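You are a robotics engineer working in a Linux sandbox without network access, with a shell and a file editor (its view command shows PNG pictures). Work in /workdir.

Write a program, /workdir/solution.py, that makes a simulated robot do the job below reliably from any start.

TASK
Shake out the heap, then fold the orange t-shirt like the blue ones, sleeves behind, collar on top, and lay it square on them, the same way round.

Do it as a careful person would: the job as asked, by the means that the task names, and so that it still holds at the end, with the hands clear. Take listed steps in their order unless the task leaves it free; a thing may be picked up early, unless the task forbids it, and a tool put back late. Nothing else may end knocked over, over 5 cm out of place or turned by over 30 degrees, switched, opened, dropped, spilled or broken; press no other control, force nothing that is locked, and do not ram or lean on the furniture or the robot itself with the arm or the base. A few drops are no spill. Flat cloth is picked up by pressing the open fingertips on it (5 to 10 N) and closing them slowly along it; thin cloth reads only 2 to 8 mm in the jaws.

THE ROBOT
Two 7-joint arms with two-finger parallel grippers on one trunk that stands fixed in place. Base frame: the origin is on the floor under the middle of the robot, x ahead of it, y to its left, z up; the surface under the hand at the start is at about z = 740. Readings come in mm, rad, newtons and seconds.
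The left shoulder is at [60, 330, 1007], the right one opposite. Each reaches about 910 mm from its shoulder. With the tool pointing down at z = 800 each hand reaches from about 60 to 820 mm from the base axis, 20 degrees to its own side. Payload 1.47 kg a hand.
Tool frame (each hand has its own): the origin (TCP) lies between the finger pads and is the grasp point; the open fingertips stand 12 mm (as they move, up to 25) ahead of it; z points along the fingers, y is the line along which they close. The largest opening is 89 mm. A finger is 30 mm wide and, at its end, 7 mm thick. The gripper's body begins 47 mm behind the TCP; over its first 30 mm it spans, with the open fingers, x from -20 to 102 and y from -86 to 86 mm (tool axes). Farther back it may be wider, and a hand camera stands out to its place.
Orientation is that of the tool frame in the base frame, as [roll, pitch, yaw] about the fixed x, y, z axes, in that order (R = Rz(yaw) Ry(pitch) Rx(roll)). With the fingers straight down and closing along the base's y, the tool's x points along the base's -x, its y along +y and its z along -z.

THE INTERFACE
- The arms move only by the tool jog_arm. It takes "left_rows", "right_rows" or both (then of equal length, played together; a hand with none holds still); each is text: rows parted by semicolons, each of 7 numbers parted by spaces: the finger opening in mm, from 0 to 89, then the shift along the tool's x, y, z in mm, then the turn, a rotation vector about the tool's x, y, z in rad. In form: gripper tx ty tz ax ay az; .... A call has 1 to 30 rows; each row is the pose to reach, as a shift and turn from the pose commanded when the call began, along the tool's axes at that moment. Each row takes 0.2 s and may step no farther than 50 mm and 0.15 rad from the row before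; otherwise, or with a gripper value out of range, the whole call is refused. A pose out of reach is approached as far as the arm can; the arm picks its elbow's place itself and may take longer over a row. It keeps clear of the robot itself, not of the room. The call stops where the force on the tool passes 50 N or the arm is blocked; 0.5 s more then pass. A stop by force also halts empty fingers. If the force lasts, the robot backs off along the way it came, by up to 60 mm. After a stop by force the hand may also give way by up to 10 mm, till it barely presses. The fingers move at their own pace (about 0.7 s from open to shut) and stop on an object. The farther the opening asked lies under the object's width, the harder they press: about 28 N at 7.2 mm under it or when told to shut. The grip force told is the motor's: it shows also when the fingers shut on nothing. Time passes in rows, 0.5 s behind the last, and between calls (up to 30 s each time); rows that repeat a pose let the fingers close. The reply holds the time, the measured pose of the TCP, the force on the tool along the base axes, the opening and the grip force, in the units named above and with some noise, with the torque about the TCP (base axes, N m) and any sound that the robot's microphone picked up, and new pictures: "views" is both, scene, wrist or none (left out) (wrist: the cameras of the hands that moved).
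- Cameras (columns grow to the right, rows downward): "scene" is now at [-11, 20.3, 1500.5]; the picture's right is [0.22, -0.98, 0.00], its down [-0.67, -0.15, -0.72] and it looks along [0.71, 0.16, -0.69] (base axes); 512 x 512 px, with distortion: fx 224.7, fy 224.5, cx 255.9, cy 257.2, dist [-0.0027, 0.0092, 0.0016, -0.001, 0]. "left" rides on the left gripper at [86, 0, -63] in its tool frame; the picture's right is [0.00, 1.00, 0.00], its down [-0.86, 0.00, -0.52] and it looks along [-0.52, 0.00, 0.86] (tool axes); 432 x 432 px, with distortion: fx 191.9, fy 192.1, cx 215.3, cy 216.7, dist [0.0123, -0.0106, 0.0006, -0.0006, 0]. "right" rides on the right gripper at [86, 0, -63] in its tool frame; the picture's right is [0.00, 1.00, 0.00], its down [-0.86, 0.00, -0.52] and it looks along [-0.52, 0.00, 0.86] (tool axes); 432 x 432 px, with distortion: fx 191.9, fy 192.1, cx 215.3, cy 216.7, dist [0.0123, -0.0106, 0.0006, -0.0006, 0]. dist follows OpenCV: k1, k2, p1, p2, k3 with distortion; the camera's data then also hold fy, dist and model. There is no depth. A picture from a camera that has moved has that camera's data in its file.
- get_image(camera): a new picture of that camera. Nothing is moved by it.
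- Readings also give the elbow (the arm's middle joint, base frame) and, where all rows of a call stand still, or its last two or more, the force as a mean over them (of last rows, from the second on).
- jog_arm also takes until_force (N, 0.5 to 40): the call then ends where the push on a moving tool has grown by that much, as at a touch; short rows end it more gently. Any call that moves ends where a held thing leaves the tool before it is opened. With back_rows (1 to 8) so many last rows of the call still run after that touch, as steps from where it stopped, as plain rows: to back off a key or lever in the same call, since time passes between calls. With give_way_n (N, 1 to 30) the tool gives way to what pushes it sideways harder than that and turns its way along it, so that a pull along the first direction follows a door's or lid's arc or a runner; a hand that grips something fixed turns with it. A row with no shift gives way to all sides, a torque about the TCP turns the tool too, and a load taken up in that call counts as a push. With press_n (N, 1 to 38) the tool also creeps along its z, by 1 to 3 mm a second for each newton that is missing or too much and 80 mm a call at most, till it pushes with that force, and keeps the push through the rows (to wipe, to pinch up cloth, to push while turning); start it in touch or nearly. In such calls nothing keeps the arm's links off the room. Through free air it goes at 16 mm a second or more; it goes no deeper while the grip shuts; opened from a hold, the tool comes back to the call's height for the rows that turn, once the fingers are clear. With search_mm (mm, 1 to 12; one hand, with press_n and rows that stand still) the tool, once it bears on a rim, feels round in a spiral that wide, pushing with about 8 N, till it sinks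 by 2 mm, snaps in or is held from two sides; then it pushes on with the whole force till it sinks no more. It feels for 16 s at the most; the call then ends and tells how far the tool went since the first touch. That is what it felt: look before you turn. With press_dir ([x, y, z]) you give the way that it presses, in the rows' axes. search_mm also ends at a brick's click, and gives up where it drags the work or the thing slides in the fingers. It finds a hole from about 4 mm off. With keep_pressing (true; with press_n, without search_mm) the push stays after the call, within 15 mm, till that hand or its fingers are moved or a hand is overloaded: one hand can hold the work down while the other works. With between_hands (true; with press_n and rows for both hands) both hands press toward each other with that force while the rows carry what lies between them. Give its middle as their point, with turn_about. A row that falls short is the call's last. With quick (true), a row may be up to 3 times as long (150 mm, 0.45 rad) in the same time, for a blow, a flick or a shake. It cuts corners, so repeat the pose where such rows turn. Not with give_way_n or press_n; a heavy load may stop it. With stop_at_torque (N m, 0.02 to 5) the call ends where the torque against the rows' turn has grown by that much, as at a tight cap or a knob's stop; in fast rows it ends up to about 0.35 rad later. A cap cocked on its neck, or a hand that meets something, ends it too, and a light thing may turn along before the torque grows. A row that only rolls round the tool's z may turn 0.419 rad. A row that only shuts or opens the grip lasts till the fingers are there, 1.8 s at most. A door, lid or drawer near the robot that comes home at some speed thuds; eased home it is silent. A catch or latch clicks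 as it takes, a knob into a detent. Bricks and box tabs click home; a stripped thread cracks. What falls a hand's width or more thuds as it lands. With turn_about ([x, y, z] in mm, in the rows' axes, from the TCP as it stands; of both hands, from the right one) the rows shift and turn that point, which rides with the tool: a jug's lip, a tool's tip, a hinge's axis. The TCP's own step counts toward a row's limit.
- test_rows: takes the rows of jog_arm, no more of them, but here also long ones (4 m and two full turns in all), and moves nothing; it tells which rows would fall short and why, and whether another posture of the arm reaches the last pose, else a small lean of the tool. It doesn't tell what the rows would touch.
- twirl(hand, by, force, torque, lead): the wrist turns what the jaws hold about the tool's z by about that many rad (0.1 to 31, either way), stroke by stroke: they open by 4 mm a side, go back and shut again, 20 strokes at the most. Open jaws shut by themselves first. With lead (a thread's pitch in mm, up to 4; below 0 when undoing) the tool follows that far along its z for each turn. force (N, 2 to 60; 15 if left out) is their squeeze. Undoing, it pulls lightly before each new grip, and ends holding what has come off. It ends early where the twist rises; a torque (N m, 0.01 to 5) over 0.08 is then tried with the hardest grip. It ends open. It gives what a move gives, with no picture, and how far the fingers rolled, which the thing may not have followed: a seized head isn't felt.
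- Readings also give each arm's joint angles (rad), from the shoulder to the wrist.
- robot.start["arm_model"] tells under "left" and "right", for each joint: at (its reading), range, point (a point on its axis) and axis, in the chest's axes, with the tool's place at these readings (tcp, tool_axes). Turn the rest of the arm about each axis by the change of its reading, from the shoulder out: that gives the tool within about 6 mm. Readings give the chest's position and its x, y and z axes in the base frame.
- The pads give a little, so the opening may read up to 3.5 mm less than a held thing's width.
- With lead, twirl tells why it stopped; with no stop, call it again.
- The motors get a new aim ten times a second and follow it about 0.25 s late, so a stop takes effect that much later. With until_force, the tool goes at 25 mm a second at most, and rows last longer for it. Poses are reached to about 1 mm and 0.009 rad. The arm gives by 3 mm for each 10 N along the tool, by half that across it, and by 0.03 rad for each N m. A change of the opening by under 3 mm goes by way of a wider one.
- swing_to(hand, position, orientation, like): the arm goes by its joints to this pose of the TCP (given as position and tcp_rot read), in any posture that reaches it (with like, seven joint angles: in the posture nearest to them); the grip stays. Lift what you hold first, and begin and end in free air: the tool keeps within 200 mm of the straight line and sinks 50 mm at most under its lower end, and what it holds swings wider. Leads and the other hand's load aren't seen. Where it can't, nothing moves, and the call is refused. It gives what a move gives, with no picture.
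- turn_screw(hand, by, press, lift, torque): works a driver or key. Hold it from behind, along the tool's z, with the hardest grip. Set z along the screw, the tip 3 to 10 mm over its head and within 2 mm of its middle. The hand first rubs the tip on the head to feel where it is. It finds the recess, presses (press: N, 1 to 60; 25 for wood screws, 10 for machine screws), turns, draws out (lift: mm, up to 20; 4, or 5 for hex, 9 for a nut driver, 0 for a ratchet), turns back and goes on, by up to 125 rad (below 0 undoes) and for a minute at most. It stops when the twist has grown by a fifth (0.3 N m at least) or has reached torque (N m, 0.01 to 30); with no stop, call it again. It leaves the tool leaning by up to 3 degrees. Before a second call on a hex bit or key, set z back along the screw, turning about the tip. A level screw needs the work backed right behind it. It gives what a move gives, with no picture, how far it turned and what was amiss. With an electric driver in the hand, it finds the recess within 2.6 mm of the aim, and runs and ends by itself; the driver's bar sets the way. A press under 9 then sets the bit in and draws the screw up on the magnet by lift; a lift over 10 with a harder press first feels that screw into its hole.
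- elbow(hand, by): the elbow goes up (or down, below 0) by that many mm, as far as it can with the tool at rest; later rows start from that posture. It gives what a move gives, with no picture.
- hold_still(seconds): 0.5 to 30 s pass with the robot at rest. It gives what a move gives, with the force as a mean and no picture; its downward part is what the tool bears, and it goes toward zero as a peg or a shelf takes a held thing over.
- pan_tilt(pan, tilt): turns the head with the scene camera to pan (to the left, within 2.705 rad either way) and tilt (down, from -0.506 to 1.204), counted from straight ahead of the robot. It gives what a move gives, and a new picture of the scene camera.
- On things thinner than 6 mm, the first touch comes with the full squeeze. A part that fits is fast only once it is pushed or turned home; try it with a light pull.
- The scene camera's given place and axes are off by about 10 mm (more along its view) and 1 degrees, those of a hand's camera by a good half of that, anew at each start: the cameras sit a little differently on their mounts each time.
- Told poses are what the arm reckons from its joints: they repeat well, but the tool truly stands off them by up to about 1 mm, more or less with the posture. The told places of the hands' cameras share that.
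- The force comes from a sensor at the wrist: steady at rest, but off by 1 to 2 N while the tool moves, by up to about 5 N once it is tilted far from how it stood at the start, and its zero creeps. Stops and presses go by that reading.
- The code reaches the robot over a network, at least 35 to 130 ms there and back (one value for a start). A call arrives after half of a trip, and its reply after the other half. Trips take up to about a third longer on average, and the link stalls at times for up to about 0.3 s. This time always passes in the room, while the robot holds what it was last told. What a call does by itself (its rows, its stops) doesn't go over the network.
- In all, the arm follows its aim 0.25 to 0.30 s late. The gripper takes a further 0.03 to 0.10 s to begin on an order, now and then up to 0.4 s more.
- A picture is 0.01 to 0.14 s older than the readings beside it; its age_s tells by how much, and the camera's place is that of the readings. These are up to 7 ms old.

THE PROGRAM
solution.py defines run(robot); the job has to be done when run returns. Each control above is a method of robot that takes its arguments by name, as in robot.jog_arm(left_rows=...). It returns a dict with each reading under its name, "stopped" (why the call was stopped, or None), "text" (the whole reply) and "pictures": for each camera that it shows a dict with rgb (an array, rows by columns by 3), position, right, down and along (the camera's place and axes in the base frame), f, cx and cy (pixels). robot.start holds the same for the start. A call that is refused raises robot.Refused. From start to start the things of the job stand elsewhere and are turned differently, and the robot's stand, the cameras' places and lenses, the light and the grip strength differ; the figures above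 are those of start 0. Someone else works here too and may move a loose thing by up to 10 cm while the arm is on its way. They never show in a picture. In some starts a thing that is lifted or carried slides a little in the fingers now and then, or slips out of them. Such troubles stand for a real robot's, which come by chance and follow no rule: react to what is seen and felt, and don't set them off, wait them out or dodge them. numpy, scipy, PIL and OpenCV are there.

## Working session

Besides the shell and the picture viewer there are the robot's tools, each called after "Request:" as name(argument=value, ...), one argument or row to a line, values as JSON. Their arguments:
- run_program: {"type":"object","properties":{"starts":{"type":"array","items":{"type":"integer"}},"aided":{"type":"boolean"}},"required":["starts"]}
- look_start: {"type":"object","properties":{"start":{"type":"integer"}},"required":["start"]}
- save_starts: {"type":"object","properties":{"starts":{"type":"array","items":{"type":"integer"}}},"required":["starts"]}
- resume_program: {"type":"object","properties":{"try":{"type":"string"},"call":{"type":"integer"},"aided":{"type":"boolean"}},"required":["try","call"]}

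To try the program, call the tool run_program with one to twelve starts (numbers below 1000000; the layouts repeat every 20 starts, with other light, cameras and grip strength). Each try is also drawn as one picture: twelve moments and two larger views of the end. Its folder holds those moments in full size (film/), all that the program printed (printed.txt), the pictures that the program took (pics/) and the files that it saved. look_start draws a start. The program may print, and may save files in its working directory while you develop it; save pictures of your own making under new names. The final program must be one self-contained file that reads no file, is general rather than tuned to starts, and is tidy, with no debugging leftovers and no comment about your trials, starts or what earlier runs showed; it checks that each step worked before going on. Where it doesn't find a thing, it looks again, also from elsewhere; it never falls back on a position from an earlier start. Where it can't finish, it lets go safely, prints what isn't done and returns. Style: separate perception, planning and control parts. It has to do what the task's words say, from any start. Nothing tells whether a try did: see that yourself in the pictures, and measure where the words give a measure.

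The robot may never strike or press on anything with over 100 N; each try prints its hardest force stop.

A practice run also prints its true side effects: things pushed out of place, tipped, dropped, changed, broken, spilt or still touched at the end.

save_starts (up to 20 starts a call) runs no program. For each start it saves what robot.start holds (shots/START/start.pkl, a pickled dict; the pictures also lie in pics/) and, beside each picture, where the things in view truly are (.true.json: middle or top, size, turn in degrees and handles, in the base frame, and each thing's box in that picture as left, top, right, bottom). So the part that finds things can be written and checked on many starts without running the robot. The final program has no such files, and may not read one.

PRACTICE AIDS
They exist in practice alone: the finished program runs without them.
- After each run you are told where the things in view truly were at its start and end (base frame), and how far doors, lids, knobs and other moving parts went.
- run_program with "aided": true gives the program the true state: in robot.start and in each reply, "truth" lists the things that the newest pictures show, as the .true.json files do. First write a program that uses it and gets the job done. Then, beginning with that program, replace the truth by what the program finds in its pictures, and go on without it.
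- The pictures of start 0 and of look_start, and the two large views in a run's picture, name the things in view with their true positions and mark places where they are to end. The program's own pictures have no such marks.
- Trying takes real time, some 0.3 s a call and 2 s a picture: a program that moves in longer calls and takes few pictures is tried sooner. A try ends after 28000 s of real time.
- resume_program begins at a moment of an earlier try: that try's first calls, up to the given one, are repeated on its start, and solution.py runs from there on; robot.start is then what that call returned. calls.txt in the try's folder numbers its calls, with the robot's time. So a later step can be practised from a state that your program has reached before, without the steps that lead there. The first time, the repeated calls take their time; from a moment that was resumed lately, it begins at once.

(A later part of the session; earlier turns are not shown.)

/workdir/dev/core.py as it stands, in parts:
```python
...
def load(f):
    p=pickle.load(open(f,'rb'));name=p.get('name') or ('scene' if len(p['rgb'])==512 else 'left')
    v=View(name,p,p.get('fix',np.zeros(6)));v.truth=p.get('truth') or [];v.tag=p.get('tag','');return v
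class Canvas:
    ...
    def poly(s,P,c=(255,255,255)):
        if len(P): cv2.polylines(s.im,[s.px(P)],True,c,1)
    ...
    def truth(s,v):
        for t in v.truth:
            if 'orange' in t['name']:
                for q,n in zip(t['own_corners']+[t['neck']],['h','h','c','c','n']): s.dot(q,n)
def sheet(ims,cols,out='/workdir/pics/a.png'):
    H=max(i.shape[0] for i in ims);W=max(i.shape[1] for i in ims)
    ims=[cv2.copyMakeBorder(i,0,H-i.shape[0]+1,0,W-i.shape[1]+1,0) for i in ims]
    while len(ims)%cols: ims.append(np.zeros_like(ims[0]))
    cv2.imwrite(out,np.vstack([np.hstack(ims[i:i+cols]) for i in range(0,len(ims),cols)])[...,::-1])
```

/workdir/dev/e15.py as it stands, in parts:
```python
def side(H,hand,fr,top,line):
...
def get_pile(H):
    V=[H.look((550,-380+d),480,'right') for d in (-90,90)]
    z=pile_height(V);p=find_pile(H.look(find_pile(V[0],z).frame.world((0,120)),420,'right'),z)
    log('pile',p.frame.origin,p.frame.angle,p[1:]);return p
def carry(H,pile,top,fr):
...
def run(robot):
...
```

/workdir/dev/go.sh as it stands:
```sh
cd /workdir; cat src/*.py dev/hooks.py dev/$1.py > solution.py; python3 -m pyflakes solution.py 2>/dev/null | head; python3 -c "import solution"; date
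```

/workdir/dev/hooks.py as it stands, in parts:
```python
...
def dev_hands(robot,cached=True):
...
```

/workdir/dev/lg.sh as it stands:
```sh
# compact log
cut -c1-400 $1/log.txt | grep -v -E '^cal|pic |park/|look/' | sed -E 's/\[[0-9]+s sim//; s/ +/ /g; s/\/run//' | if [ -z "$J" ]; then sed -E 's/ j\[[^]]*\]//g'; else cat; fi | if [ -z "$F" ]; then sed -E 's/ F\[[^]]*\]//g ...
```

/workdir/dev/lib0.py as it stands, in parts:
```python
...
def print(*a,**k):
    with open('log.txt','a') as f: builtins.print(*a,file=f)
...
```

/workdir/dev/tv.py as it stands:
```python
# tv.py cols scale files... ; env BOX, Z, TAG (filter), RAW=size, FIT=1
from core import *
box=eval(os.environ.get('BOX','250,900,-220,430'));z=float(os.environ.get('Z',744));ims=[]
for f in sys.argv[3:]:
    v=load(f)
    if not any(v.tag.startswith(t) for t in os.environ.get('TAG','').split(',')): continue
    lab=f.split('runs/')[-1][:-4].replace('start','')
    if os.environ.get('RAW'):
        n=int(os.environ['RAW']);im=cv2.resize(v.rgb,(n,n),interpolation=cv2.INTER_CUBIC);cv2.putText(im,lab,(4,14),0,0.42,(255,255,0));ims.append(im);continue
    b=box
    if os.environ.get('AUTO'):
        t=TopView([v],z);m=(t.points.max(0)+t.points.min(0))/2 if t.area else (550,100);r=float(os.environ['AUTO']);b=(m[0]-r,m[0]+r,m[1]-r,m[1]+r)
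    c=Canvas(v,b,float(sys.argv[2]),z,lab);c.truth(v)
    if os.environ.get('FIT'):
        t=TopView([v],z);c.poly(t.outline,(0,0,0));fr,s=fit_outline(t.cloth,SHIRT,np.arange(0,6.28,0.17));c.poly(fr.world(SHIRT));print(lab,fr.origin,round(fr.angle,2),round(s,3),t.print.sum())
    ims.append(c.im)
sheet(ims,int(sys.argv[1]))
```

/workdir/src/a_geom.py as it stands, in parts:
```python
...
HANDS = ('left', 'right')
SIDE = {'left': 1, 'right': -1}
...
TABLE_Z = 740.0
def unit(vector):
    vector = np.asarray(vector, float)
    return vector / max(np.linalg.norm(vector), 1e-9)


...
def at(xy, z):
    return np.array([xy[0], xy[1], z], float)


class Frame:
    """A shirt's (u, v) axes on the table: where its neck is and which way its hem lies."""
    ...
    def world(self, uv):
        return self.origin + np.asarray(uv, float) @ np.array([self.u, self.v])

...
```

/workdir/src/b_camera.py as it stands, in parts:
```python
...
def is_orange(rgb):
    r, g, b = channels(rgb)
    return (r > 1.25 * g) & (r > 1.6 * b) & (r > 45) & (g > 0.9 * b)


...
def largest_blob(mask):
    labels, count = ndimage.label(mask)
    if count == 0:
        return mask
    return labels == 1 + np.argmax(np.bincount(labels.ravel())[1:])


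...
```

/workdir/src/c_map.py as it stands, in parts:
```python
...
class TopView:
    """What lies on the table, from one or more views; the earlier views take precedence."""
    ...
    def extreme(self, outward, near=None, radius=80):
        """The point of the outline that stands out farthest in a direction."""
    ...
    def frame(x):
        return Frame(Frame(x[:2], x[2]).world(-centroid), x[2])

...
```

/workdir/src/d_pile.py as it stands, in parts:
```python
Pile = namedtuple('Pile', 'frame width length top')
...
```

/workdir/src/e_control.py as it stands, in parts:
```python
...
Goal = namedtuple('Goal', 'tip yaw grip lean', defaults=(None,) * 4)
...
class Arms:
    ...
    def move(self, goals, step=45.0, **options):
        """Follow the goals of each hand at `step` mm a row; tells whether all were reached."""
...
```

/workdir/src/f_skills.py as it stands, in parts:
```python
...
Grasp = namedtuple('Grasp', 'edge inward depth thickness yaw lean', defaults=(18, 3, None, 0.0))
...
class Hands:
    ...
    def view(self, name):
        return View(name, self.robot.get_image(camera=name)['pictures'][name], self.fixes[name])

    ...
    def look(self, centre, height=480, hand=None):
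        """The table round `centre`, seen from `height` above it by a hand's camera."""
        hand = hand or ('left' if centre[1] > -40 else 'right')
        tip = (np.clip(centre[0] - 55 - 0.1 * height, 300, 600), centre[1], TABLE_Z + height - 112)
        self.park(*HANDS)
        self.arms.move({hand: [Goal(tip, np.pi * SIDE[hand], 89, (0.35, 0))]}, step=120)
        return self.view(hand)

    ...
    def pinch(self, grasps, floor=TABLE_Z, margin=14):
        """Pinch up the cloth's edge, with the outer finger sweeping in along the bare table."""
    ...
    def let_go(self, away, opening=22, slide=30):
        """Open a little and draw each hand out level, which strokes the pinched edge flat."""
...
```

```bash
cd /workdir; cat dev/lib1.py dev/e3.py dev/e5.py; cat dev/lib0.py
```

```text
def project(cam,P):
    P=np.asarray(P,float)-np.asarray(cam['position'])
    x=P@np.asarray(cam['right']);y=P@np.asarray(cam['down']);z=P@np.asarray(cam['along'])
    bad=z<1e-3
    z=np.maximum(z,1e-3);x=x/z;y=y/z
    k1,k2,p1,p2,k3=cam.get('dist',[0]*5)
    r2=np.minimum(x*x+y*y,4);s=1+k1*r2+k2*r2*r2+k3*r2**3
    xd=x*s+2*p1*x*y+p2*(r2+2*x*x);yd=y*s+p1*(r2+2*y*y)+2*p2*x*y
    uv=np.stack([cam['f']*xd+cam['cx'],cam.get('fy',cam['f'])*yd+cam['cy']],-1)
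    uv[bad]=-1000
    return np.clip(uv,-1e4,1e4)
def rays(cam,uv):
    K=np.array([[cam['f'],0,cam['cx']],[0,cam.get('fy',cam['f']),cam['cy']],[0,0,1]])
    n=cv2.undistortPoints(np.asarray(uv,np.float64).reshape(-1,1,2),K,np.asarray(cam['dist'],float)).reshape(-1,2)
    return n[:,:1]*np.asarray(cam['right'])+n[:,1:]*np.asarray(cam['down'])+np.asarray(cam['along'])
def onplane(cam,uv,z):
    d=rays(cam,uv);p=np.asarray(cam['position'])
    return p+d*((z-p[2])/d[:,2:])
def orange(rgb):
    r,g,b=[rgb[...,i].astype(np.float32) for i in range(3)]
    m=((r>1.25*g)&(r>1.6*b)&(r>60)&(g>0.9*b)).astype(np.uint8)
    n,l,st,_=cv2.connectedComponentsWithStats(m)
    if n<2: return m
    return (l==1+np.argmax(st[1:,4])).astype(np.uint8)
def cloth_pts(cam,z=TABLE+4):
    v,u=np.nonzero(orange(cam['rgb']))
    return onplane(cam,np.c_[u,v],z)

def tee(rep):
    return [t for t in rep['truth'] if 'orange' in t['name']][0]
def yaw_for(h,ang):
    """yaw near the middle of the range whose closing line has direction ang"""
    y=ang-np.pi/2; mid=SG[h]*(np.pi+0.3)
    return y+np.pi*np.round((mid-y)/np.pi)
def unit(v): v=np.asarray(v,float); return v/np.linalg.norm(v)
def perp(v): return np.array([-v[1],v[0]])
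def zdir(lean):
    a=np.linalg.norm(lean); return np.r_[np.asarray(lean)*np.sinc(a/np.pi),-np.cos(a)]
def reach_lean(h,p,n,tilt=0.0,least=0.0):
    side=perp(n); side=side*np.sign(side@(np.asarray(p[:2])-SH[h][:2]))
    for a in np.arange(least,1.0,0.02):
        if wrist_reach(h,p,zdir(side*a+n*tilt))<618: break
    return side*a+n*tilt,a
def pinch(g,targets,w=40,depth=22,force=7,thick=2,tilt=0.0,least=0.0,high=55,yaws=None,stay=1.0):
    """targets: hand -> (edge point, inward direction)"""
    over={};close={}
    for h,(e,n) in targets.items():
        n=unit(n);e=np.asarray(e,float)[:2];yaw=yaws[h] if yaws else yaw_for(h,np.arctan2(n[1],n[0]))
        lean,a=reach_lean(h,[*(e+n*depth),TABLE],n,tilt,least)
        def tip(v,dz=0): return [*(e+n*(depth-w/2+stay*(w-v)/2)),TABLE+15*np.sin(a)+(v/2+7)*np.sin(tilt)+dz]
        over[h]=[W(tip(w,high),yaw,w,lean),W(tip(w,thick+1.5),yaw,w,lean)]
        close[h]=[(np.array(tip(v))-tip(w)+[0,0,0.0],v,lean) for v in (w,w,w*.75,w*.5,w*.25,0,0)]
    g.move(**over,tag='over',quick=True,step=[90,30])
    g.move(**{h:[W(g.st[h][:3]+d+[1.2*(i in(0,len(c)-1)),0,0],grip=v,lean=l) for i,(d,v,l) in enumerate(c)] for h,c in close.items()},tag='close',press_n=force)
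def hang_len(cam,top):
    v,u=np.nonzero(orange(cam['rgb']));d=rays(cam,np.c_[u,v]);c=np.asarray(cam['position'])
    n=np.r_[top[:2]-c[:2],0];P=c+d*(((top-c)@n)/(d@n))[:,None]
    return top[2]-np.percentile(P[:,2],0.3)

def frame(t):
    h0,h1,c0,c1=[np.array(q[:2]) for q in t['own_corners']];n=np.array(t['neck'][:2])
    v=(h0+h1)/2-n;v/=np.linalg.norm(v);u=np.array([-v[1],v[0]]);o=n-v*10
    return o,u,v
def arc(p0,p1,zend,rise=0.3,lean=0.0,n=4):
    p0=np.array(p0);p1=np.array(p1);d=p1[:2]-p0[:2];D=np.linalg.norm(d);out=[]
    for a in np.linspace(0,np.pi,n+1)[1:]:
        f=(1-np.cos(a))/2
        out.append(W([*(p0[:2]+d*f),p0[2]+(zend-p0[2])*f+rise*D*np.sin(a)+(12 if a<3 else 0)],lean=-d/D*lean*f))
    return out
def overview(g,name,h='left',y=100):
    g.move(**{h:[W([500,y,1060],SG[h]*np.pi,89,lean=[0.45,0])],OTHER[h]:[W([450,-SG[h]*350,1000],-SG[h]*np.pi,40)]},quick=True,step=120)
    return g.pic(h,name)
def run(robot):
    g=Rig(robot)
    g.note(robot.pan_tilt(pan=0.0,tilt=0.75),'pan')
    Y={'left':np.pi,'right':-np.pi}
    g.move(left=[W([520,100,1000],Y['left'],40,lean=[0.3,0])],right=[W([450,-330,1000],Y['right'],40)],tag='roll',quick=True,step=100)
    w=g.pic('left','heap');P=cloth_pts(w,TABLE+15);c=P.mean(0)
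    r=np.hypot(*(P-c)[:,:2].T);tip=P[np.argsort(-r)[:10]].mean(0);d=(c-tip)[:2];d/=np.linalg.norm(d)
    xy=tip[:2]+d*22;print('first',xy)
    pinch(g,{'left':(xy,yaw_for('left',np.arctan2(d[1],d[0])+np.pi/2))})
    g.move(left=[W([*xy,900]),W([500,60,1350],Y['left'])],tag='lift',quick=True,step=80)
    a,b='left','right'
    for k in range(2):
        H=g.pos(a)
        g.move(**{a:[W(H+[0,0,-90]),W(H),W(H+[0,0,-90]),W(H)]+[W(H)]*3},quick=True,step=100,tag='shake')
        p=g.pic('scene',f'hang{k}')
        L=hang_len(p,g.pos(a)); print('len',L,[H[2]-q[2] for q in g.tee['own_corners']])
        s=SG[a]
        g.move(**{a:[W([500,s*20,TABLE+L-10]),W([500,s*160,TABLE+L-130]),W([500,s*330,max(TABLE+L-260,TABLE+120)])]},step=45,tag='lay')
        g.move(**{b:[W([500,-s*30,920],Y[b],40,lean=[0.3,0])]},quick=True,step=90,tag='look')
        p=g.pic('scene',f'lay{k}')
        w=g.pic(b,f'layw{k}')
        P=cloth_pts(w);P=P[np.hypot(P[:,0]-500,P[:,1])<300]
        tip=P[np.argsort(s*P[:,1])[:20]].mean(0)
        near=P[np.hypot(*(P[:,:2]-tip[:2]).T)<50].mean(0); d=(near-tip)[:2]; d/=np.linalg.norm(d)
        print('tip',tip,d)
        xy=tip[:2]+d*22
        pinch(g,{b:(xy,Y[b])})
        g.pic(b,f'pinch{k}')
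        if k==0:
            g.move(**{a:[W(grip=50),W(grip=50),W([430,s*360,1100],Y[a],40),W([430,s*360,1100],Y[a],40)],b:[W([*xy,800]),W([*xy,850]),W([500,-s*60,1050]),W([500,-s*60,1400])]},tag='lift',quick=True,step=80)
            a,b=b,a
    D=L-70
    g.move(**{h:[W([520,SG[h]*D/2,1180],Y[h])] for h in HANDS},tag='both')
    g.pic('scene','two0')
    g.move(**{h:[W([520,SG[h]*(D/2+70),1180],Y[h])] for h in HANDS},until_force=4,step=5,tag='stretch')
    g.pic('scene','two1')
    D=g.pos('left')[1]-g.pos('right')[1]-20
    g.move(**{h:[W([380,SG[h]*D/2+100,1130]),W([400,SG[h]*D/2+100,1000]),W([640,SG[h]*D/2+100,830])] for h in HANDS},tag='lay2')
    g.pic('scene','two2')
def run(robot):
    g=Rig(robot)
    Y={'left':np.pi,'right':-np.pi}
    y={h:g.pos(h)[1] for h in HANDS}
    g.move(**{h:[W([480,y[h],1050]),W([330,y[h],1150]),W([330,y[h],1150]),W([370,y[h],1110]),W([700,y[h],820]),W([740,y[h]-SG[h]*10,785]),W(grip=45),W([730,y[h],900])] for h in HANDS},tag='relay')
    g.pic('scene','rel')
    H=sorted(g.tee['own_corners'][:2],key=lambda q:-q[1])
    pinch(g,{h:(np.array(q[:2])+[8,-SG[h]*20],SG[h]*1.5*np.pi) for h,q in zip(HANDS,H)})
    for h in HANDS: g.pic(h,'pinch_'+h)
    D=g.pos('left')[1]-g.pos('right')[1]
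    g.move(**{h:[W(g.pos(h)+[0,0,40]),W([470,100+SG[h]*(D/2-10),1000]),W([300,100+SG[h]*D/2,1260])] for h in HANDS},tag='lift')
    g.pic('scene','hang')
    g.move(**{h:[W([340,100+SG[h]*D/2,1200]),W([720,100+SG[h]*D/2,820]),W([790,100+SG[h]*D/2,778],lean=[-0.1,0])] for h in HANDS},tag='lay')
    g.pic('scene','laid')
    g.move(**{h:[W(g.pos(h)+[5,0,0],grip=20),W(g.pos(h)+[20,0,10],grip=30),W(g.pos(h)+[20,0,80])] for h in HANDS},tag='release')
    g.move(left=[W([500,110,1080],Y['left'],89,lean=[0.45,0])],right=[W([450,-330,1000],Y['right'],40)],quick=True,step=90)
    g.pic('scene','flat');g.pic('left','flat_left')
import time, pickle, os
import numpy as np, cv2
from scipy.spatial.transform import Rotation as Rot

HANDS=('left','right')
import builtins
def print(*a,**k):
    with open('log.txt','a') as f: builtins.print(*a,file=f)
TABLE=740.
TIP=25.
SH={'left':np.array([60,330,1007.]),'right':np.array([60,-330,1007.])}
SG={'left':1,'right':-1}
OTHER={'left':'right','right':'left'}
FLIP=Rot.from_matrix(np.diag([-1.,1,-1]))
def wrist_reach(h,p,z):
    q=np.asarray(p)-(246.6+TIP)*z-SH[h];a=q@z
    return np.hypot(np.linalg.norm(q-a*z)-76,a)
def tool_rot(h,s,lim=625):
    """s=[x,y,z,yaw,tx,ty]; (tx,ty) way and size of the fingers' lean; more lean is added as reach needs"""
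    R0=Rot.from_rotvec([s[5],-s[4],0])*Rot.from_euler('z',s[3])*FLIP
    z0=R0.apply([0,0,-1.])*-1
    if wrist_reach(h,s[:3],z0)<lim: return R0
    d=s[:2]-SH[h][:2];d=d/np.linalg.norm(d);ax=np.array([d[1],-d[0],0])
    lo,hi=0,1.7
    for _ in range(14):
        a=(lo+hi)/2
        z=z0*np.cos(a)+np.cross(ax,z0)*np.sin(a)+ax*(ax@z0)*(1-np.cos(a))
        if wrist_reach(h,s[:3],z)<lim: hi=a
        else: lo=a
    return Rot.from_rotvec(hi*ax)*R0
def W(p=None,yaw=None,grip=None,lean=None): return dict(p=p,yaw=yaw,grip=grip,lean=lean)
STD=('time_s','left_','right_','chest','head','left joints','right joints')
class Rig:
    def __init__(s,robot):
        s.r=robot; s.last=robot.start; s.grip={h:(float(round(s.last[h+'_width'])) if s.last[h+'_width']>20 else 0.0) for h in HANDS}
        s.t0=time.time(); s.st={}; s.R={}
        for h in HANDS: s.resync(h)
    def resync(s,h):
        R=s.rot(h); z=R.apply([0,0,1.]); a=np.arccos(np.clip(-z[2],-1,1)); t=z[:2]/max(np.linalg.norm(z[:2]),1e-9)*a
        x=(Rot.from_rotvec([t[1],-t[0],0]).inv()*R).apply([-1.,0,0]); yaw=np.arctan2(x[1],x[0])
        ref=s.st[h][3] if h in s.st else SG[h]*(s.last[h+'_joint angles'][6]+2.6)
        yaw+=2*np.pi*np.round((ref-yaw)/2/np.pi)
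        s.st[h]=np.r_[s.pos(h),yaw,t]; s.R[h]=R
    def pos(s,h): return np.array(s.last[h+'_position'],float)+s.rot(h).apply([0,0,TIP])
    def rot(s,h): return Rot.from_euler('xyz',s.last[h+'_tcp_rot'])
    def width(s,h): return s.last[h+'_width']
    def note(s,rep,tag=''):
        s.last={**s.last,**rep}
        l=s.last
        print(f"[{time.time()-s.t0:6.1f}s sim {l['time_s']:.1f}] {tag}",*[f"{h[0]}:{np.round(s.pos(h)).astype(int).tolist()} w{l[h+'_width']} F{l[h+'_ft_force']}" for h in HANDS],*[x[:90] for x in rep['text'].split('\n') if not x.startswith(STD) and not x.startswith('truth')],flush=True)
        return rep
    def move(s,left=None,right=None,step=45.,turn=0.14,tag='',views=None,**kw):
        ways={h:w for h,w in (('left',left),('right',right)) if w}
        n=max(len(w) for w in ways.values())
        cur={h:s.st[h].copy() for h in ways}; grip={h:s.grip[h] for h in ways}
        path={h:[] for h in ways}
        if kw.get('quick') and turn==0.14: turn=0.4
        for i in range(n):
            st=step[i] if isinstance(step,(list,tuple)) else step
            tg={};cost=np.zeros(12);u=np.linspace(0,1,13)
            for h,w in ways.items():
                q=w[min(i,len(w)-1)];t=cur[h].copy()
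                if q['p'] is not None: t[:3]=q['p'];t[4:]=0
                if q['yaw'] is not None: t[3]=q['yaw']
                if q['lean'] is not None: t[4:]=q['lean']
                if q['grip'] is not None: grip[h]=q['grip']
                tg[h]=t
                Rs=Rot.concatenate([tool_rot(h,cur[h]+(t-cur[h])*v) for v in u])
                cost=np.maximum(cost,np.maximum(np.linalg.norm(t[:3]-cur[h][:3])/12/st,(Rs[:-1].inv()*Rs[1:]).magnitude()/turn*1.02))
            c=np.r_[0,np.cumsum(cost+1e-9)];k=max(1,int(np.ceil(c[-1]-1e-4)))
            for v in np.interp(np.arange(1,k+1)/k*c[-1],c,u):
                for h in ways:
                    q=cur[h]+(tg[h]-cur[h])*v;path[h].append((q,tool_rot(h,q),grip[h]))
            cur=tg
        m=len(next(iter(path.values())))
        for a in range(0,m,30):
            args={}
            for h in ways:
                R0=s.R[h];p0=s.st[h][:3]-R0.apply([0,0,TIP])
                args[h+'_rows']='; '.join(' '.join(f'{v:.4f}' for v in [g,*R0.inv().apply(q[:3]-R.apply([0,0,TIP])-p0),*(R0.inv()*R).as_rotvec()]) for q,R,g in path[h][a:a+30])
            if views and a+30>=m: args['views']=views
            rep=s.note(s.r.jog_arm(**args,**kw),tag)
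            short=False
            for h in ways:
                q,R,g=path[h][a:a+30][-1]; s.st[h]=q.copy(); s.R[h]=R; s.grip[h]=g
                if (R.inv()*s.rot(h)).magnitude()>0.04: s.resync(h); short=True
                elif 'press_n' in kw: s.st[h][:3]=s.pos(h)+R.apply([0,0,1])*0.3*abs(s.last[h+'_ft_force'][2])
                elif np.linalg.norm(q[:3]-s.pos(h))>6 or rep['stopped']: s.st[h][:3]=s.pos(h); short=True
            if short or rep['stopped']: print('SHORT'); break
        return rep
    def pic(s,cam,name=None):
        rep=s.r.get_image(camera=cam)
        p=rep['pictures'][cam]
        t=[t for t in rep.get('truth',[]) if 'orange' in t['name']]
        s.tee=t[0] if t else None
        if name: pickle.dump(dict(p,truth=rep.get('truth'),state={k:v for k,v in s.last.items() if k not in('pictures','text')}),open(name+'.pkl','wb'))
        print('pic',cam,name,*([s.tee['own_corners'],s.tee['neck'],s.tee['lies_open']] if t else []))
        return p
```

View /workdir/start0/pics/000_scene.png

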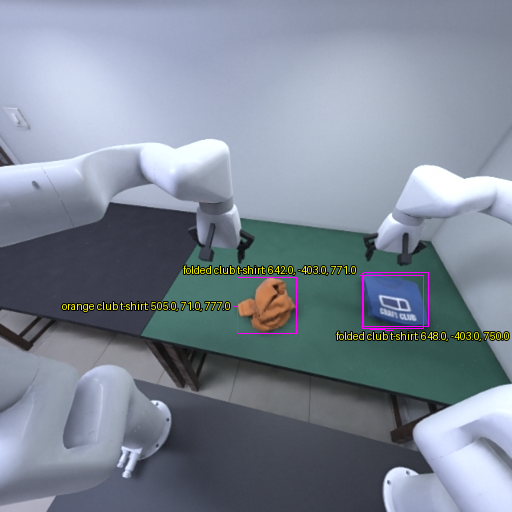

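```bash
cd /workdir; cat runs/015_start12/calls.txt | cut -c1-150 | tail -45; sh dev/lg.sh runs/015_start12 | head -40; cat dev/e14.py dev/e13.py
```

```text
31 49.4 s get_image
32 56.5 s jog_arm
33 57.3 s jog_arm
34 57.4 s get_image
35 59.6 s jog_arm
36 67.4 s jog_arm
37 67.5 s get_image
38 67.6 s get_image
39 71.6 s jog_arm
40 71.7 s get_image
41 71.8 s get_image
42 72.9 s pan_tilt
43 78.1 s jog_arm
44 78.2 s get_image
45 83.6 s jog_arm
46 86.2 s jog_arm
47 89.2 s jog_arm
48 89.3 s get_image
49 91.5 s jog_arm
50 91.6 s get_image
51 92.9 s jog_arm
52 94.9 s jog_arm
53 98.9 s jog_arm
54 99.0 s get_image
55 100.4 s jog_arm
56 101.6 s jog_arm
57 101.7 s get_image
58 103.0 s jog_arm
59 104.9 s jog_arm
60 104.9 s get_image
61 106.2 s jog_arm
62 108.2 s jog_arm
63 110.2 s jog_arm
64 110.3 s get_image
65 111.3 s jog_arm
66 112.4 s jog_arm
67 112.5 s get_image
68 113.8 s jog_arm
69 115.8 s jog_arm
70 118.0 s jog_arm
71 118.1 s get_image
72 119.1 s jog_arm
73 120.7 s jog_arm
74 120.8 s get_image
75 121.0 s get_image
2 72.9] run l:[299, 253, 1234] w2.3 r:[298, -55, 1232] w7.5
3 78.1] run l:[848, 255, 799] w2.3 r:[850, -57, 801] w7.5
[416.5 101.9] -0.0048738657625711215 0.9421276892986867
5 83.6] turn_over l:[449, 257, 760] w2.3 r:[450, -54, 761] w7.5
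6 86.2] let_go l:[410, 257, 805] w17.7 r:[409, -54, 805] w17.7
9 91.5] pinch/fold_edge l:[535, 347, 801] w38.7
11 92.9] pinch/fold_edge l:[530, 337, 743] w38.7
12 94.9] pinch/fold_edge l:[525, 321, 742] w2.9
width 2.9
13 98.9] turn_over/fold_edge l:[521, 90, 764] w2.9
15 100.4] let_go/fold_edge l:[527, 77, 765] w17.9 left hand out of reach, approached as far as the arm can: row 4 (row 4: joint 1 at its end (1 is at the shoulder); short by 16.0 mm and 0.0 
18 103.0] run l:[399, 399, 1051] w39.5
19 104.9] pinch/fold_edge r:[445, -72, 801] w36.9
21 106.2] pinch/fold_edge r:[445, -76, 744] w36.9
22 108.2] pinch/fold_edge r:[447, -57, 742] w0.0
width 0.0
23 110.2] turn_over/fold_edge r:[445, 12, 799] w0.0 right hand out of reach, approached as far as the arm can: row 6 (row 6: joint 1 at its end (1 is at the shoulder); short by 6.0 mm and 0.03
25 111.3] let_go/fold_edge r:[446, 13, 801] w17.9 right hand out of reach, approached as far as the arm can: row 2 (row 2: joint 1 at its end (1 is at the shoulder); short by 3.0 mm and 0.0 
26 112.4] pinch/fold_edge r:[560, -135, 801] w38.7
28 113.8] pinch/fold_edge r:[561, -137, 744] w38.7
29 115.8] pinch/fold_edge r:[555, -119, 742] w2.9
width 2.9
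30 118.0] turn_over/fold_edge r:[554, -9, 838] w2.9 right hand out of reach, approached as far as the arm can: row 7 (row 7: joint 1 at its end (1 is at the shoulder); short by 19.0 mm and 0.0
32 119.1] let_go/fold_edge r:[554, -9, 839] w17.7 right hand out of reach, approached as far as the arm can: row 2 (row 2: joint 1 at its end (1 is at the shoulder); short by 4.0 mm and 0.0 
def run(robot):
    H=dev_hands(robot);A=H.arms
    Z=TABLE_Z+30
    def reset(like):
        A.move({h:[H.parked(h)] for h in HANDS},step=120)
        for h in HANDS:
            A.readings.update(H.robot.swing_to(hand=h,position=A.readings[h+'_position'],orientation=A.readings[h+'_tcp_rot'],like=like))
            log('elbow',A.readings[h+'_elbow'])
    def both(x,dy,z,yaw,lean=(0,0),step=100,yc=-100): A.move({h:[Goal((x,yc+SIDE[h]*dy,z),SIDE[h]*yaw*np.pi,20,(lean[0],SIDE[h]*lean[1]))] for h in HANDS},step=step)
    for like in ([-1.0,0.6,0.95,1.9,-0.5,1.5,0.3],[-1.0,1.0,1.1,1.9,-0.9,1.5,0.0]):
        log('==== like',like);reset(like)
        both(420,155,Z+100,1.5,yc=100);both(360,155,1260,1.5,yc=100,step=45);both(850,155,Z+100,1.5,yc=100,step=45)
        both(600,155,Z+200,1.5,(0.2,0),yc=100,step=45);both(420,155,Z+100,1.5,(0.5,0),yc=100,step=45)
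        H.look((530,100),380)
        for h,y in (('left',340),('right',-140)):
            A.move({OTHER[h]:[H.parked(OTHER[h])]},step=120)
            A.move({h:[Goal((530,y,Z+100),SIDE[h]*(np.pi+0.4))]},step=100)
            A.move({h:[Goal((530,100-SIDE[h]*60,Z+100),SIDE[h]*(np.pi-0.4),lean=(0,SIDE[h]*0.6))]},step=45)
        A.move({h:[H.parked(h)] for h in HANDS},step=120)
        both(660,90,Z+100,1.5,(0,-0.25),yc=100);both(560,90,1080,1.5,(0,-0.25),yc=100,step=45)
        both(600,90,1080,1.5,(0,-0.25),yc=-340,step=45);both(346,90,Z+100,1.5,(0.4,-0.25),yc=-340,step=45)
def fold_edge(H,hand,fr,edge,normal,line,layers,depth=16,rise=0.35,dv=0):
    s=SIDE[hand];mir=np.array([s,1])
    n=unit(fr.world(np.array(normal)*mir)-fr.origin)
    e=H.pinch({hand:Grasp(edge,n,depth)})[hand]
    log('width',H.arms.width(hand))
    b=fr.local(e+n*depth);b[0]=2*s*line-b[0]+s*8;b[1]+=dv
    n2=n-2*(n@fr.u)*fr.u
    yaw=H.arms.state[hand][3]+wrap(heading(-n2)-heading(n))
    H.turn_over({hand:(at(fr.world(b),TABLE_Z+layers+16),yaw)},tilt=0.6,rise=rise)
    H.view('scene')
    H.let_go({hand:-n2},opening=18)
def run(robot):
    H=dev_hands(robot);A=H.arms
    H.robot.pan_tilt(pan=0.0,tilt=0.8)
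    A.move({h:[Goal((x,100+SIDE[h]*155,z),SIDE[h]*1.5*np.pi) for x,z in ((360,1260),(400,1200),(780,830),(850,800))] for h in HANDS})
    top=TopView([H.view('scene')]);fr,sc=fit_outline(top.cloth,SHIRT,[0],MAP_XY[...,0]<720);log(fr.origin,fr.angle,sc)
    H.turn_over({h:(at(fr.world((SIDE[h]*155,34)),TABLE_Z+20),A.state[h][3]) for h in HANDS},rise=0.3,tilt=0.5)
    H.let_go({h:-fr.v for h in HANDS},opening=18)
    top=H.look(fr.world((0,120)),380)
    fold_edge(H,'left',fr,fr.world((244,118)),(-0.92,-0.39),100,10,depth=18)
    top=H.look(fr.world((0,120)),380)
    H.arms.move({'left':[H.parked('left')]},step=120)
    fold_edge(H,'right',fr,fr.world((-171,30)),(-1,0),98,5)
    fold_edge(H,'right',fr,fr.world((-233,144)),(-0.92,-0.39),100,10,depth=18)
    top=H.look(fr.world((0,120)),380)
    H.view('scene')
```

```bash
cd /workdir; python3 - <<'E'
s=open('dev/e15.py').read()
i=s.index('def run(robot)')
s=s[:i]+'''def run(robot):
    H=dev_hands(robot);A=H.arms
    fr=Frame((416.5,101.9),-0.005)
    A.move({h:[Goal(A.state[h][:3]+[0,0,80])] for h in HANDS},step=100)
    for h in HANDS:
        top=TopView([H.look(fr.world((0,120)),380,h)]);side(H,h,fr,top,94)
    pile=get_pile(H)
    top=TopView([H.look(fr.world((0,120)),380)],TABLE_Z+12);H.view('scene')
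    carry(H,pile,top,fr)
'''
open('dev/e16.py','w').write(s)
E
sh dev/go.sh e16
```

```text
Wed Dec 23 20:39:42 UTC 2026
```

Request:
resume_program(
  try="015_start12",
  call=46,
  aided=true,
)

```text
start 12: the program ran to its end; ended at 168 s after 57 calls; force stops 0; side effects: none; picture: runs/018_start12/film.png
truly, at the start (base frame, mm): orange club t-shirt middle [504.0, 93.0, 775.0], its own corners (two of the hem, then the upper outer ends) [[423.0, 98.0, 742.0], [499.0, 116.0, 741.0], [521.0, -5.0, 741.0], [443.0, 166.0, 744.0]], the middle of its top edge [595.0, 40.0, 741.0], 17% lying open; folded club t-shirt middle [468.0, -341.0, 771.0], turned -84.0 degrees; folded club t-shirt middle [478.0, -334.0, 750.0], turned -85.0 degrees
truly, at the end (base frame, mm): orange club t-shirt middle [465.0, -339.0, 795.0], its own corners (two of the hem, then the upper outer ends) [[552.0, -302.0, 785.0], [562.0, -362.0, 789.0], [469.0, -377.0, 782.0], [491.0, -339.0, 783.0]], the middle of its top edge [589.0, -335.0, 781.0], 27% lying open; folded club t-shirt middle [468.0, -341.0, 771.0], turned -84.0 degrees; folded club t-shirt middle [477.0, -334.0, 750.0], turned -85.0 degrees
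```

```bash
cd /workdir; sh dev/lg.sh runs/018_start12; ls runs/018_start12; cd dev; TAG=look BOX=300,750,-130,330 python3 tv.py 3 1 ../runs/018_start12/0[012]*.pkl ../runs/018_start12/03*.pkl
```

```text
2 88.7] run l:[408, 257, 885] w0.0 r:[409, -53, 886] w0.0
cuff [242.5 86.3] [215. 178.4]
8 102.3] pinch/side l:[532, 338, 801] w39.3
10 103.4] pinch/side l:[532, 338, 743] w39.3
11 105.5] pinch/side l:[528, 321, 742] w3.1
12 108.5] turn_over/side l:[523, 70, 766] w3.1
14 110.2] let_go/side l:[532, 32, 811] w17.9
15 111.9] side l:[533, 31, 891] w17.9
cuff [249.4 90.7] [215. 182.6]
19 118.3] pinch/side r:[532, -138, 801] w38.7
21 120.4] pinch/side r:[535, -146, 744] w38.7
22 122.5] pinch/side r:[530, -128, 742] w2.9
23 126.1] turn_over/side r:[527, 143, 767] w2.9
25 128.6] let_go/side r:[541, 180, 811] w17.7
26 129.7] side r:[541, 180, 892] w17.7
pile [ 578.9 -326.6] -3.0341140535043842 (np.float64(207.12895615856416), np.float64(230.5545698055859), np.float64(775.5132925087645))
packet [-97.5 -6.7] [118.7 242.1]
40 145.4] carry l:[657, 245, 948] w49.7 r:[655, -28, 948] w49.9
41 146.4] pinch/carry l:[655, 180, 805] w46.8 r:[654, 39, 804] w47.3
44 147.9] pinch/carry l:[650, 180, 751] w46.8 r:[652, 39, 750] w47.3
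45 149.9] pinch/carry l:[630, 179, 751] w6.0 r:[631, 40, 750] w7.3
w [6.0, 7.3]
46 153.7] carry l:[440, 189, 1035] w6.0 r:[440, 32, 1035] w6.0
48 157.8] carry l:[580, -249, 1026] w5.7 r:[599, -405, 1026] w6.0
50 161.5] carry l:[355, -273, 790] w6.8 r:[375, -430, 790] w7.5
52 163.4] let_go/carry l:[304, -278, 832] w29.6 r:[323, -434, 832] w29.6
53 164.5] carry l:[344, -238, 951] w29.6 r:[363, -475, 952] w29.6
007_left.pkl
009_left.pkl
013_left.pkl
018_right.pkl
020_right.pkl
024_right.pkl
029_right.pkl
032_right.pkl
035_right.pkl
038_left.pkl
039_scene.pkl
042_left.pkl
043_right.pkl
047_scene.pkl
049_scene.pkl
051_scene.pkl
056_right.pkl
057_scene.pkl
calls.txt
film
film.png
log.txt
pics
printed.txt
solution.py
```

View /workdir/runs/018_start12/film.png

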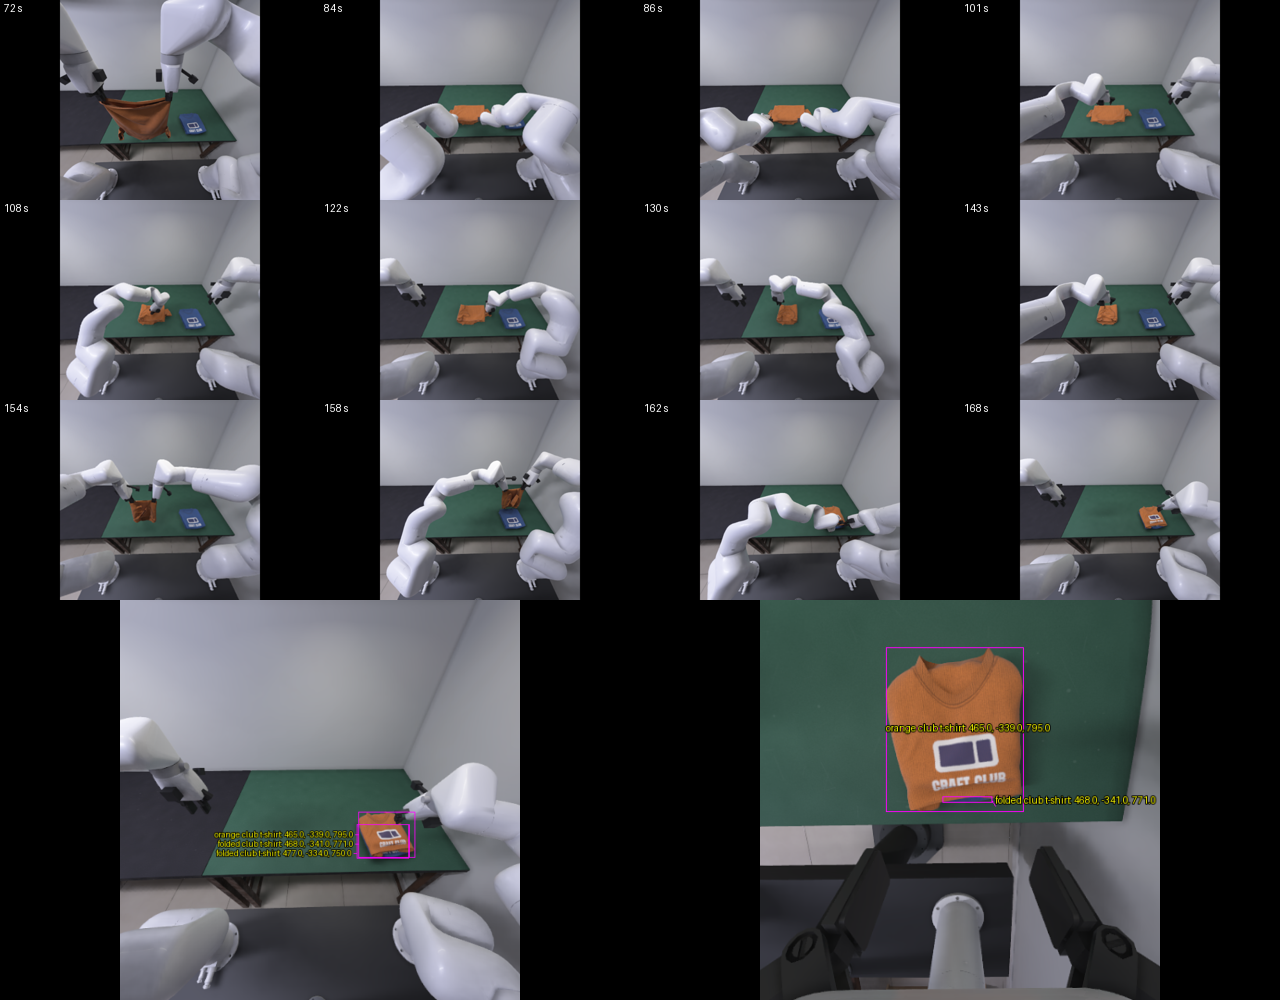

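View /workdir/pics/a.png

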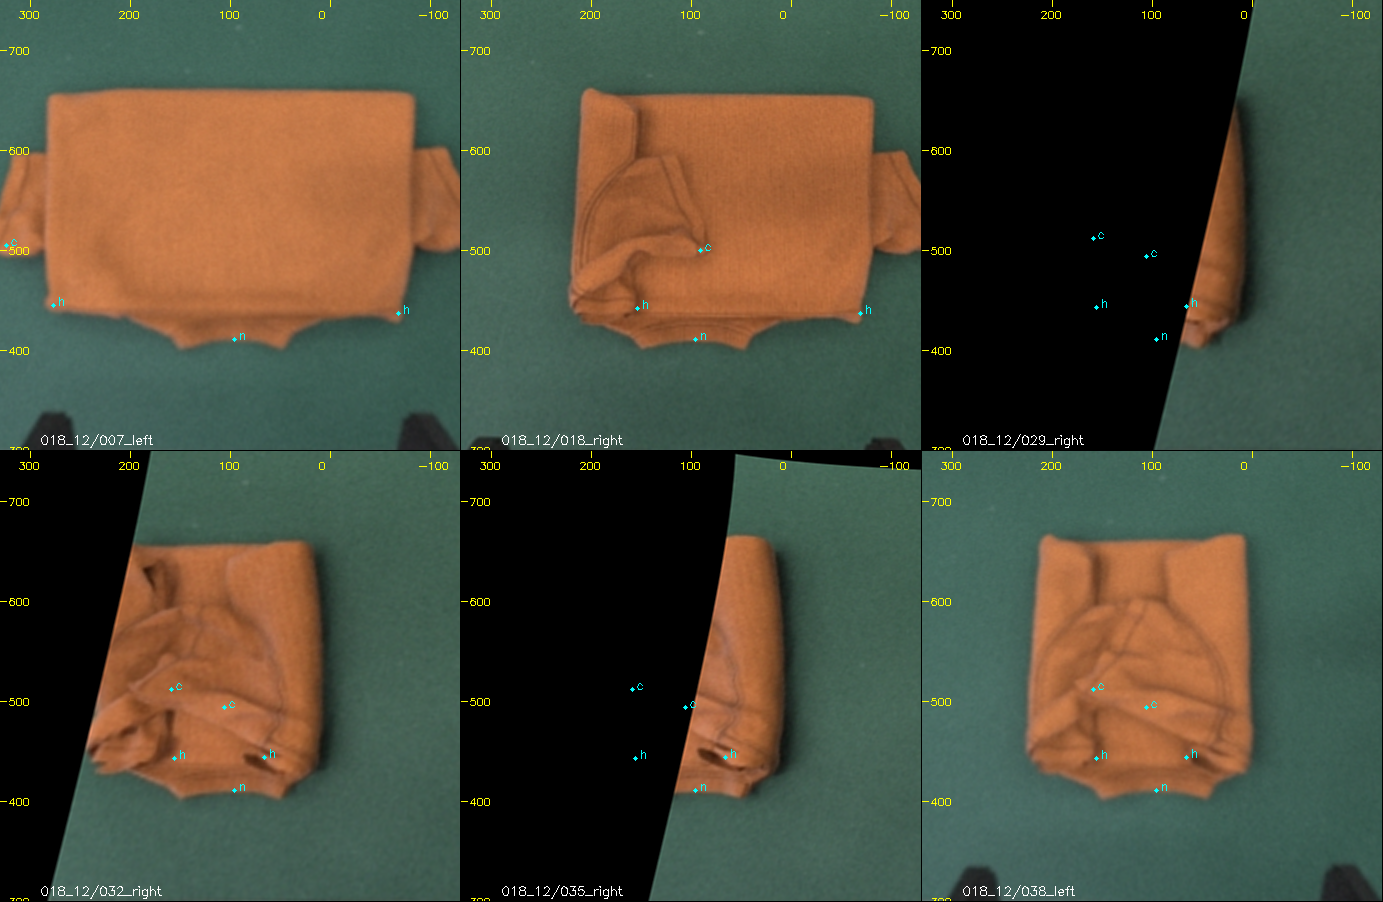

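```bash
cd /workdir/dev; cat > v1.py <<'E'
from core import *
r='../runs/018_start12/'
ims=[]
for f,z in (('035_right',776),('056_right',795)):
    v=load(r+f+'.pkl');c=Canvas(v,(310,630,-500,-180),0.6,z,f);c.truth(v)
    fr=Frame((578.9,-326.6),-3.034);c.poly(fr.world([(-104,0),(104,0),(104,230),(-104,230)]));ims.append(c.im)
for f in ('047_scene','049_scene','051_scene','057_scene'):
    v=load(r+f+'.pkl');m=np.argwhere(largest_blob(is_orange(v.rgb))).mean(0).astype(int)
    ims.append(cv2.resize(v.rgb[m[0]-70:m[0]+70,m[1]-70:m[1]+70],(533,533),interpolation=cv2.INTER_CUBIC))
sheet(ims,3)
print([t for t in v.truth])
E
python3 v1.py
```

```text
[{'name': 'orange club t-shirt', 'centre': [465.0, -339.0, 795.0], 'corners': [[343.0, -249.0, 791.0], [369.0, -454.0, 788.0], [578.0, -423.0, 795.0], [553.0, -233.0, 794.0]], 'top_z': 819.0, 'own_corners': [[552.0, -302.0, 785.0], [562.0, -362.0, 789.0], [469.0, -377.0, 782.0], [491.0, -339.0, 783.0]], 'lies_open': 0.27, 'neck': [589.0, -335.0, 781.0]}, {'name': 'folded club t-shirt', 'centre': [468.0, -341.0, 771.0], 'size': [215.0, 244.0, 21.0], 'yaw': -84.0, 'tilt': 0, 'foot_top_z': [761.0, 781.0]}, {'name': 'folded club t-shirt', 'centre': [477.0, -334.0, 750.0], 'size': [215.0, 244.0, 21.0], 'yaw': -85.0, 'tilt': 0, 'foot_top_z': [738.0, 762.0]}]
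```

View /workdir/pics/a.png

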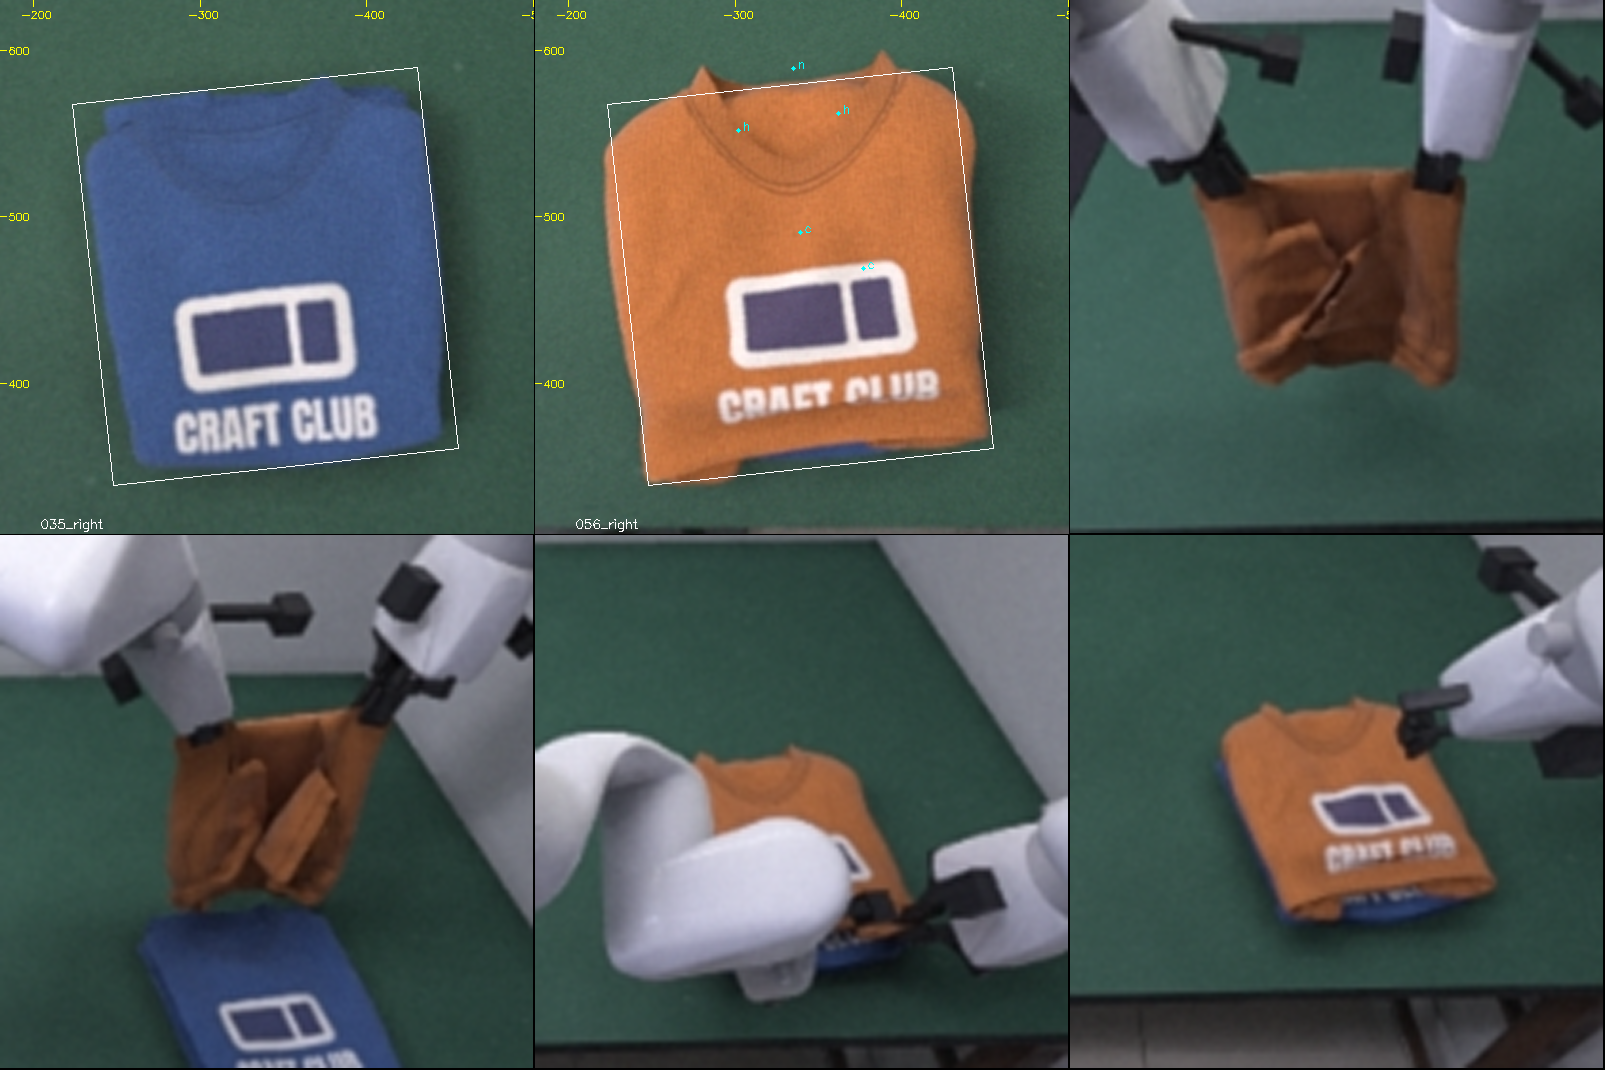

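```bash
cd /workdir; sed -n '85,105p' runs/018_start12/calls.txt; grep -h -E "stretch|both|len" runs/004_start*/log.txt | cut -c1-200 | head -40
cat > dev/e17.py <<'E'
def run(robot):
    H=dev_hands(robot);A=H.arms
    pile=Pile(Frame((578.9,-326.6),-3.034),207,230,778)
    pf=Frame(pile.frame.world((0,pile.length/2))+[-42,48],pile.frame.angle+np.pi);half=124;hang=228;D=26
    U={'left':78,'right':-78}
    def G(h,f,u,v,z,lean=0): 
        return Goal(at(f.world((u,v)),z),None,None,-f.u*np.sign(u)*0.25+f.v*lean)
    A.move({h:[G(h,pf,U[h],half,pile.top+hang+28)]*4 for h in HANDS},step=35)
    A.move({h:[G(h,pf,U[h],v,pile.top+z,l) for v,z,l in ((half-5,hang+3,0),(half-hang*0.45,hang*0.62,0),(-half+D+25,45,0.2),(-half+D,14,0.28))] for h in HANDS},step=25)
    H.let_go({h:-pf.v for h in HANDS},opening=30,slide=40)
    A.move({h:[Goal(A.state[h][:3]+[40,SIDE[h]*40,120])] for h in HANDS},step=100)
    top=TopView([H.look(pf.origin,380,'right')],pile.top+14)
    c=unit(pf.v-pf.u)
    e=top.extreme(c)
    H.pinch({'right':Grasp(e,-c,30,10)},floor=pile.top)
    p=A.state['right'][:3].copy()
    A.move({'right':[Goal(p+[0,0,12]),Goal(p+[42,-48,15],lean=-c*0.4),Goal(p+[46,-52,10],lean=-c*0.6)]},step=12)
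    H.view('scene')
    H.let_go({'right':c},opening=30,slide=40)
    A.move({'right':[Goal(A.state['right'][:3]+[0,0,100])]},step=100)
    H.look(pf.origin+[42,-48],380,'right');H.view('scene')
E
sh dev/go.sh e17
```

```text
85 142.8 s get_image
86 145.4 s jog_arm
87 146.4 s jog_arm
88 146.4 s get_image
89 146.6 s get_image
90 147.9 s jog_arm
91 149.9 s jog_arm
92 153.7 s jog_arm
93 153.8 s get_image
94 157.8 s jog_arm
95 157.9 s get_image
96 161.5 s jog_arm
97 161.6 s get_image
98 163.4 s jog_arm
99 164.5 s jog_arm
100 166.6 s jog_arm
101 168.0 s jog_arm
102 168.1 s get_image
103 168.2 s get_image
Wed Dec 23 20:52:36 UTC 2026grep: runs/004_start*/log.txt: No such file or directory
```

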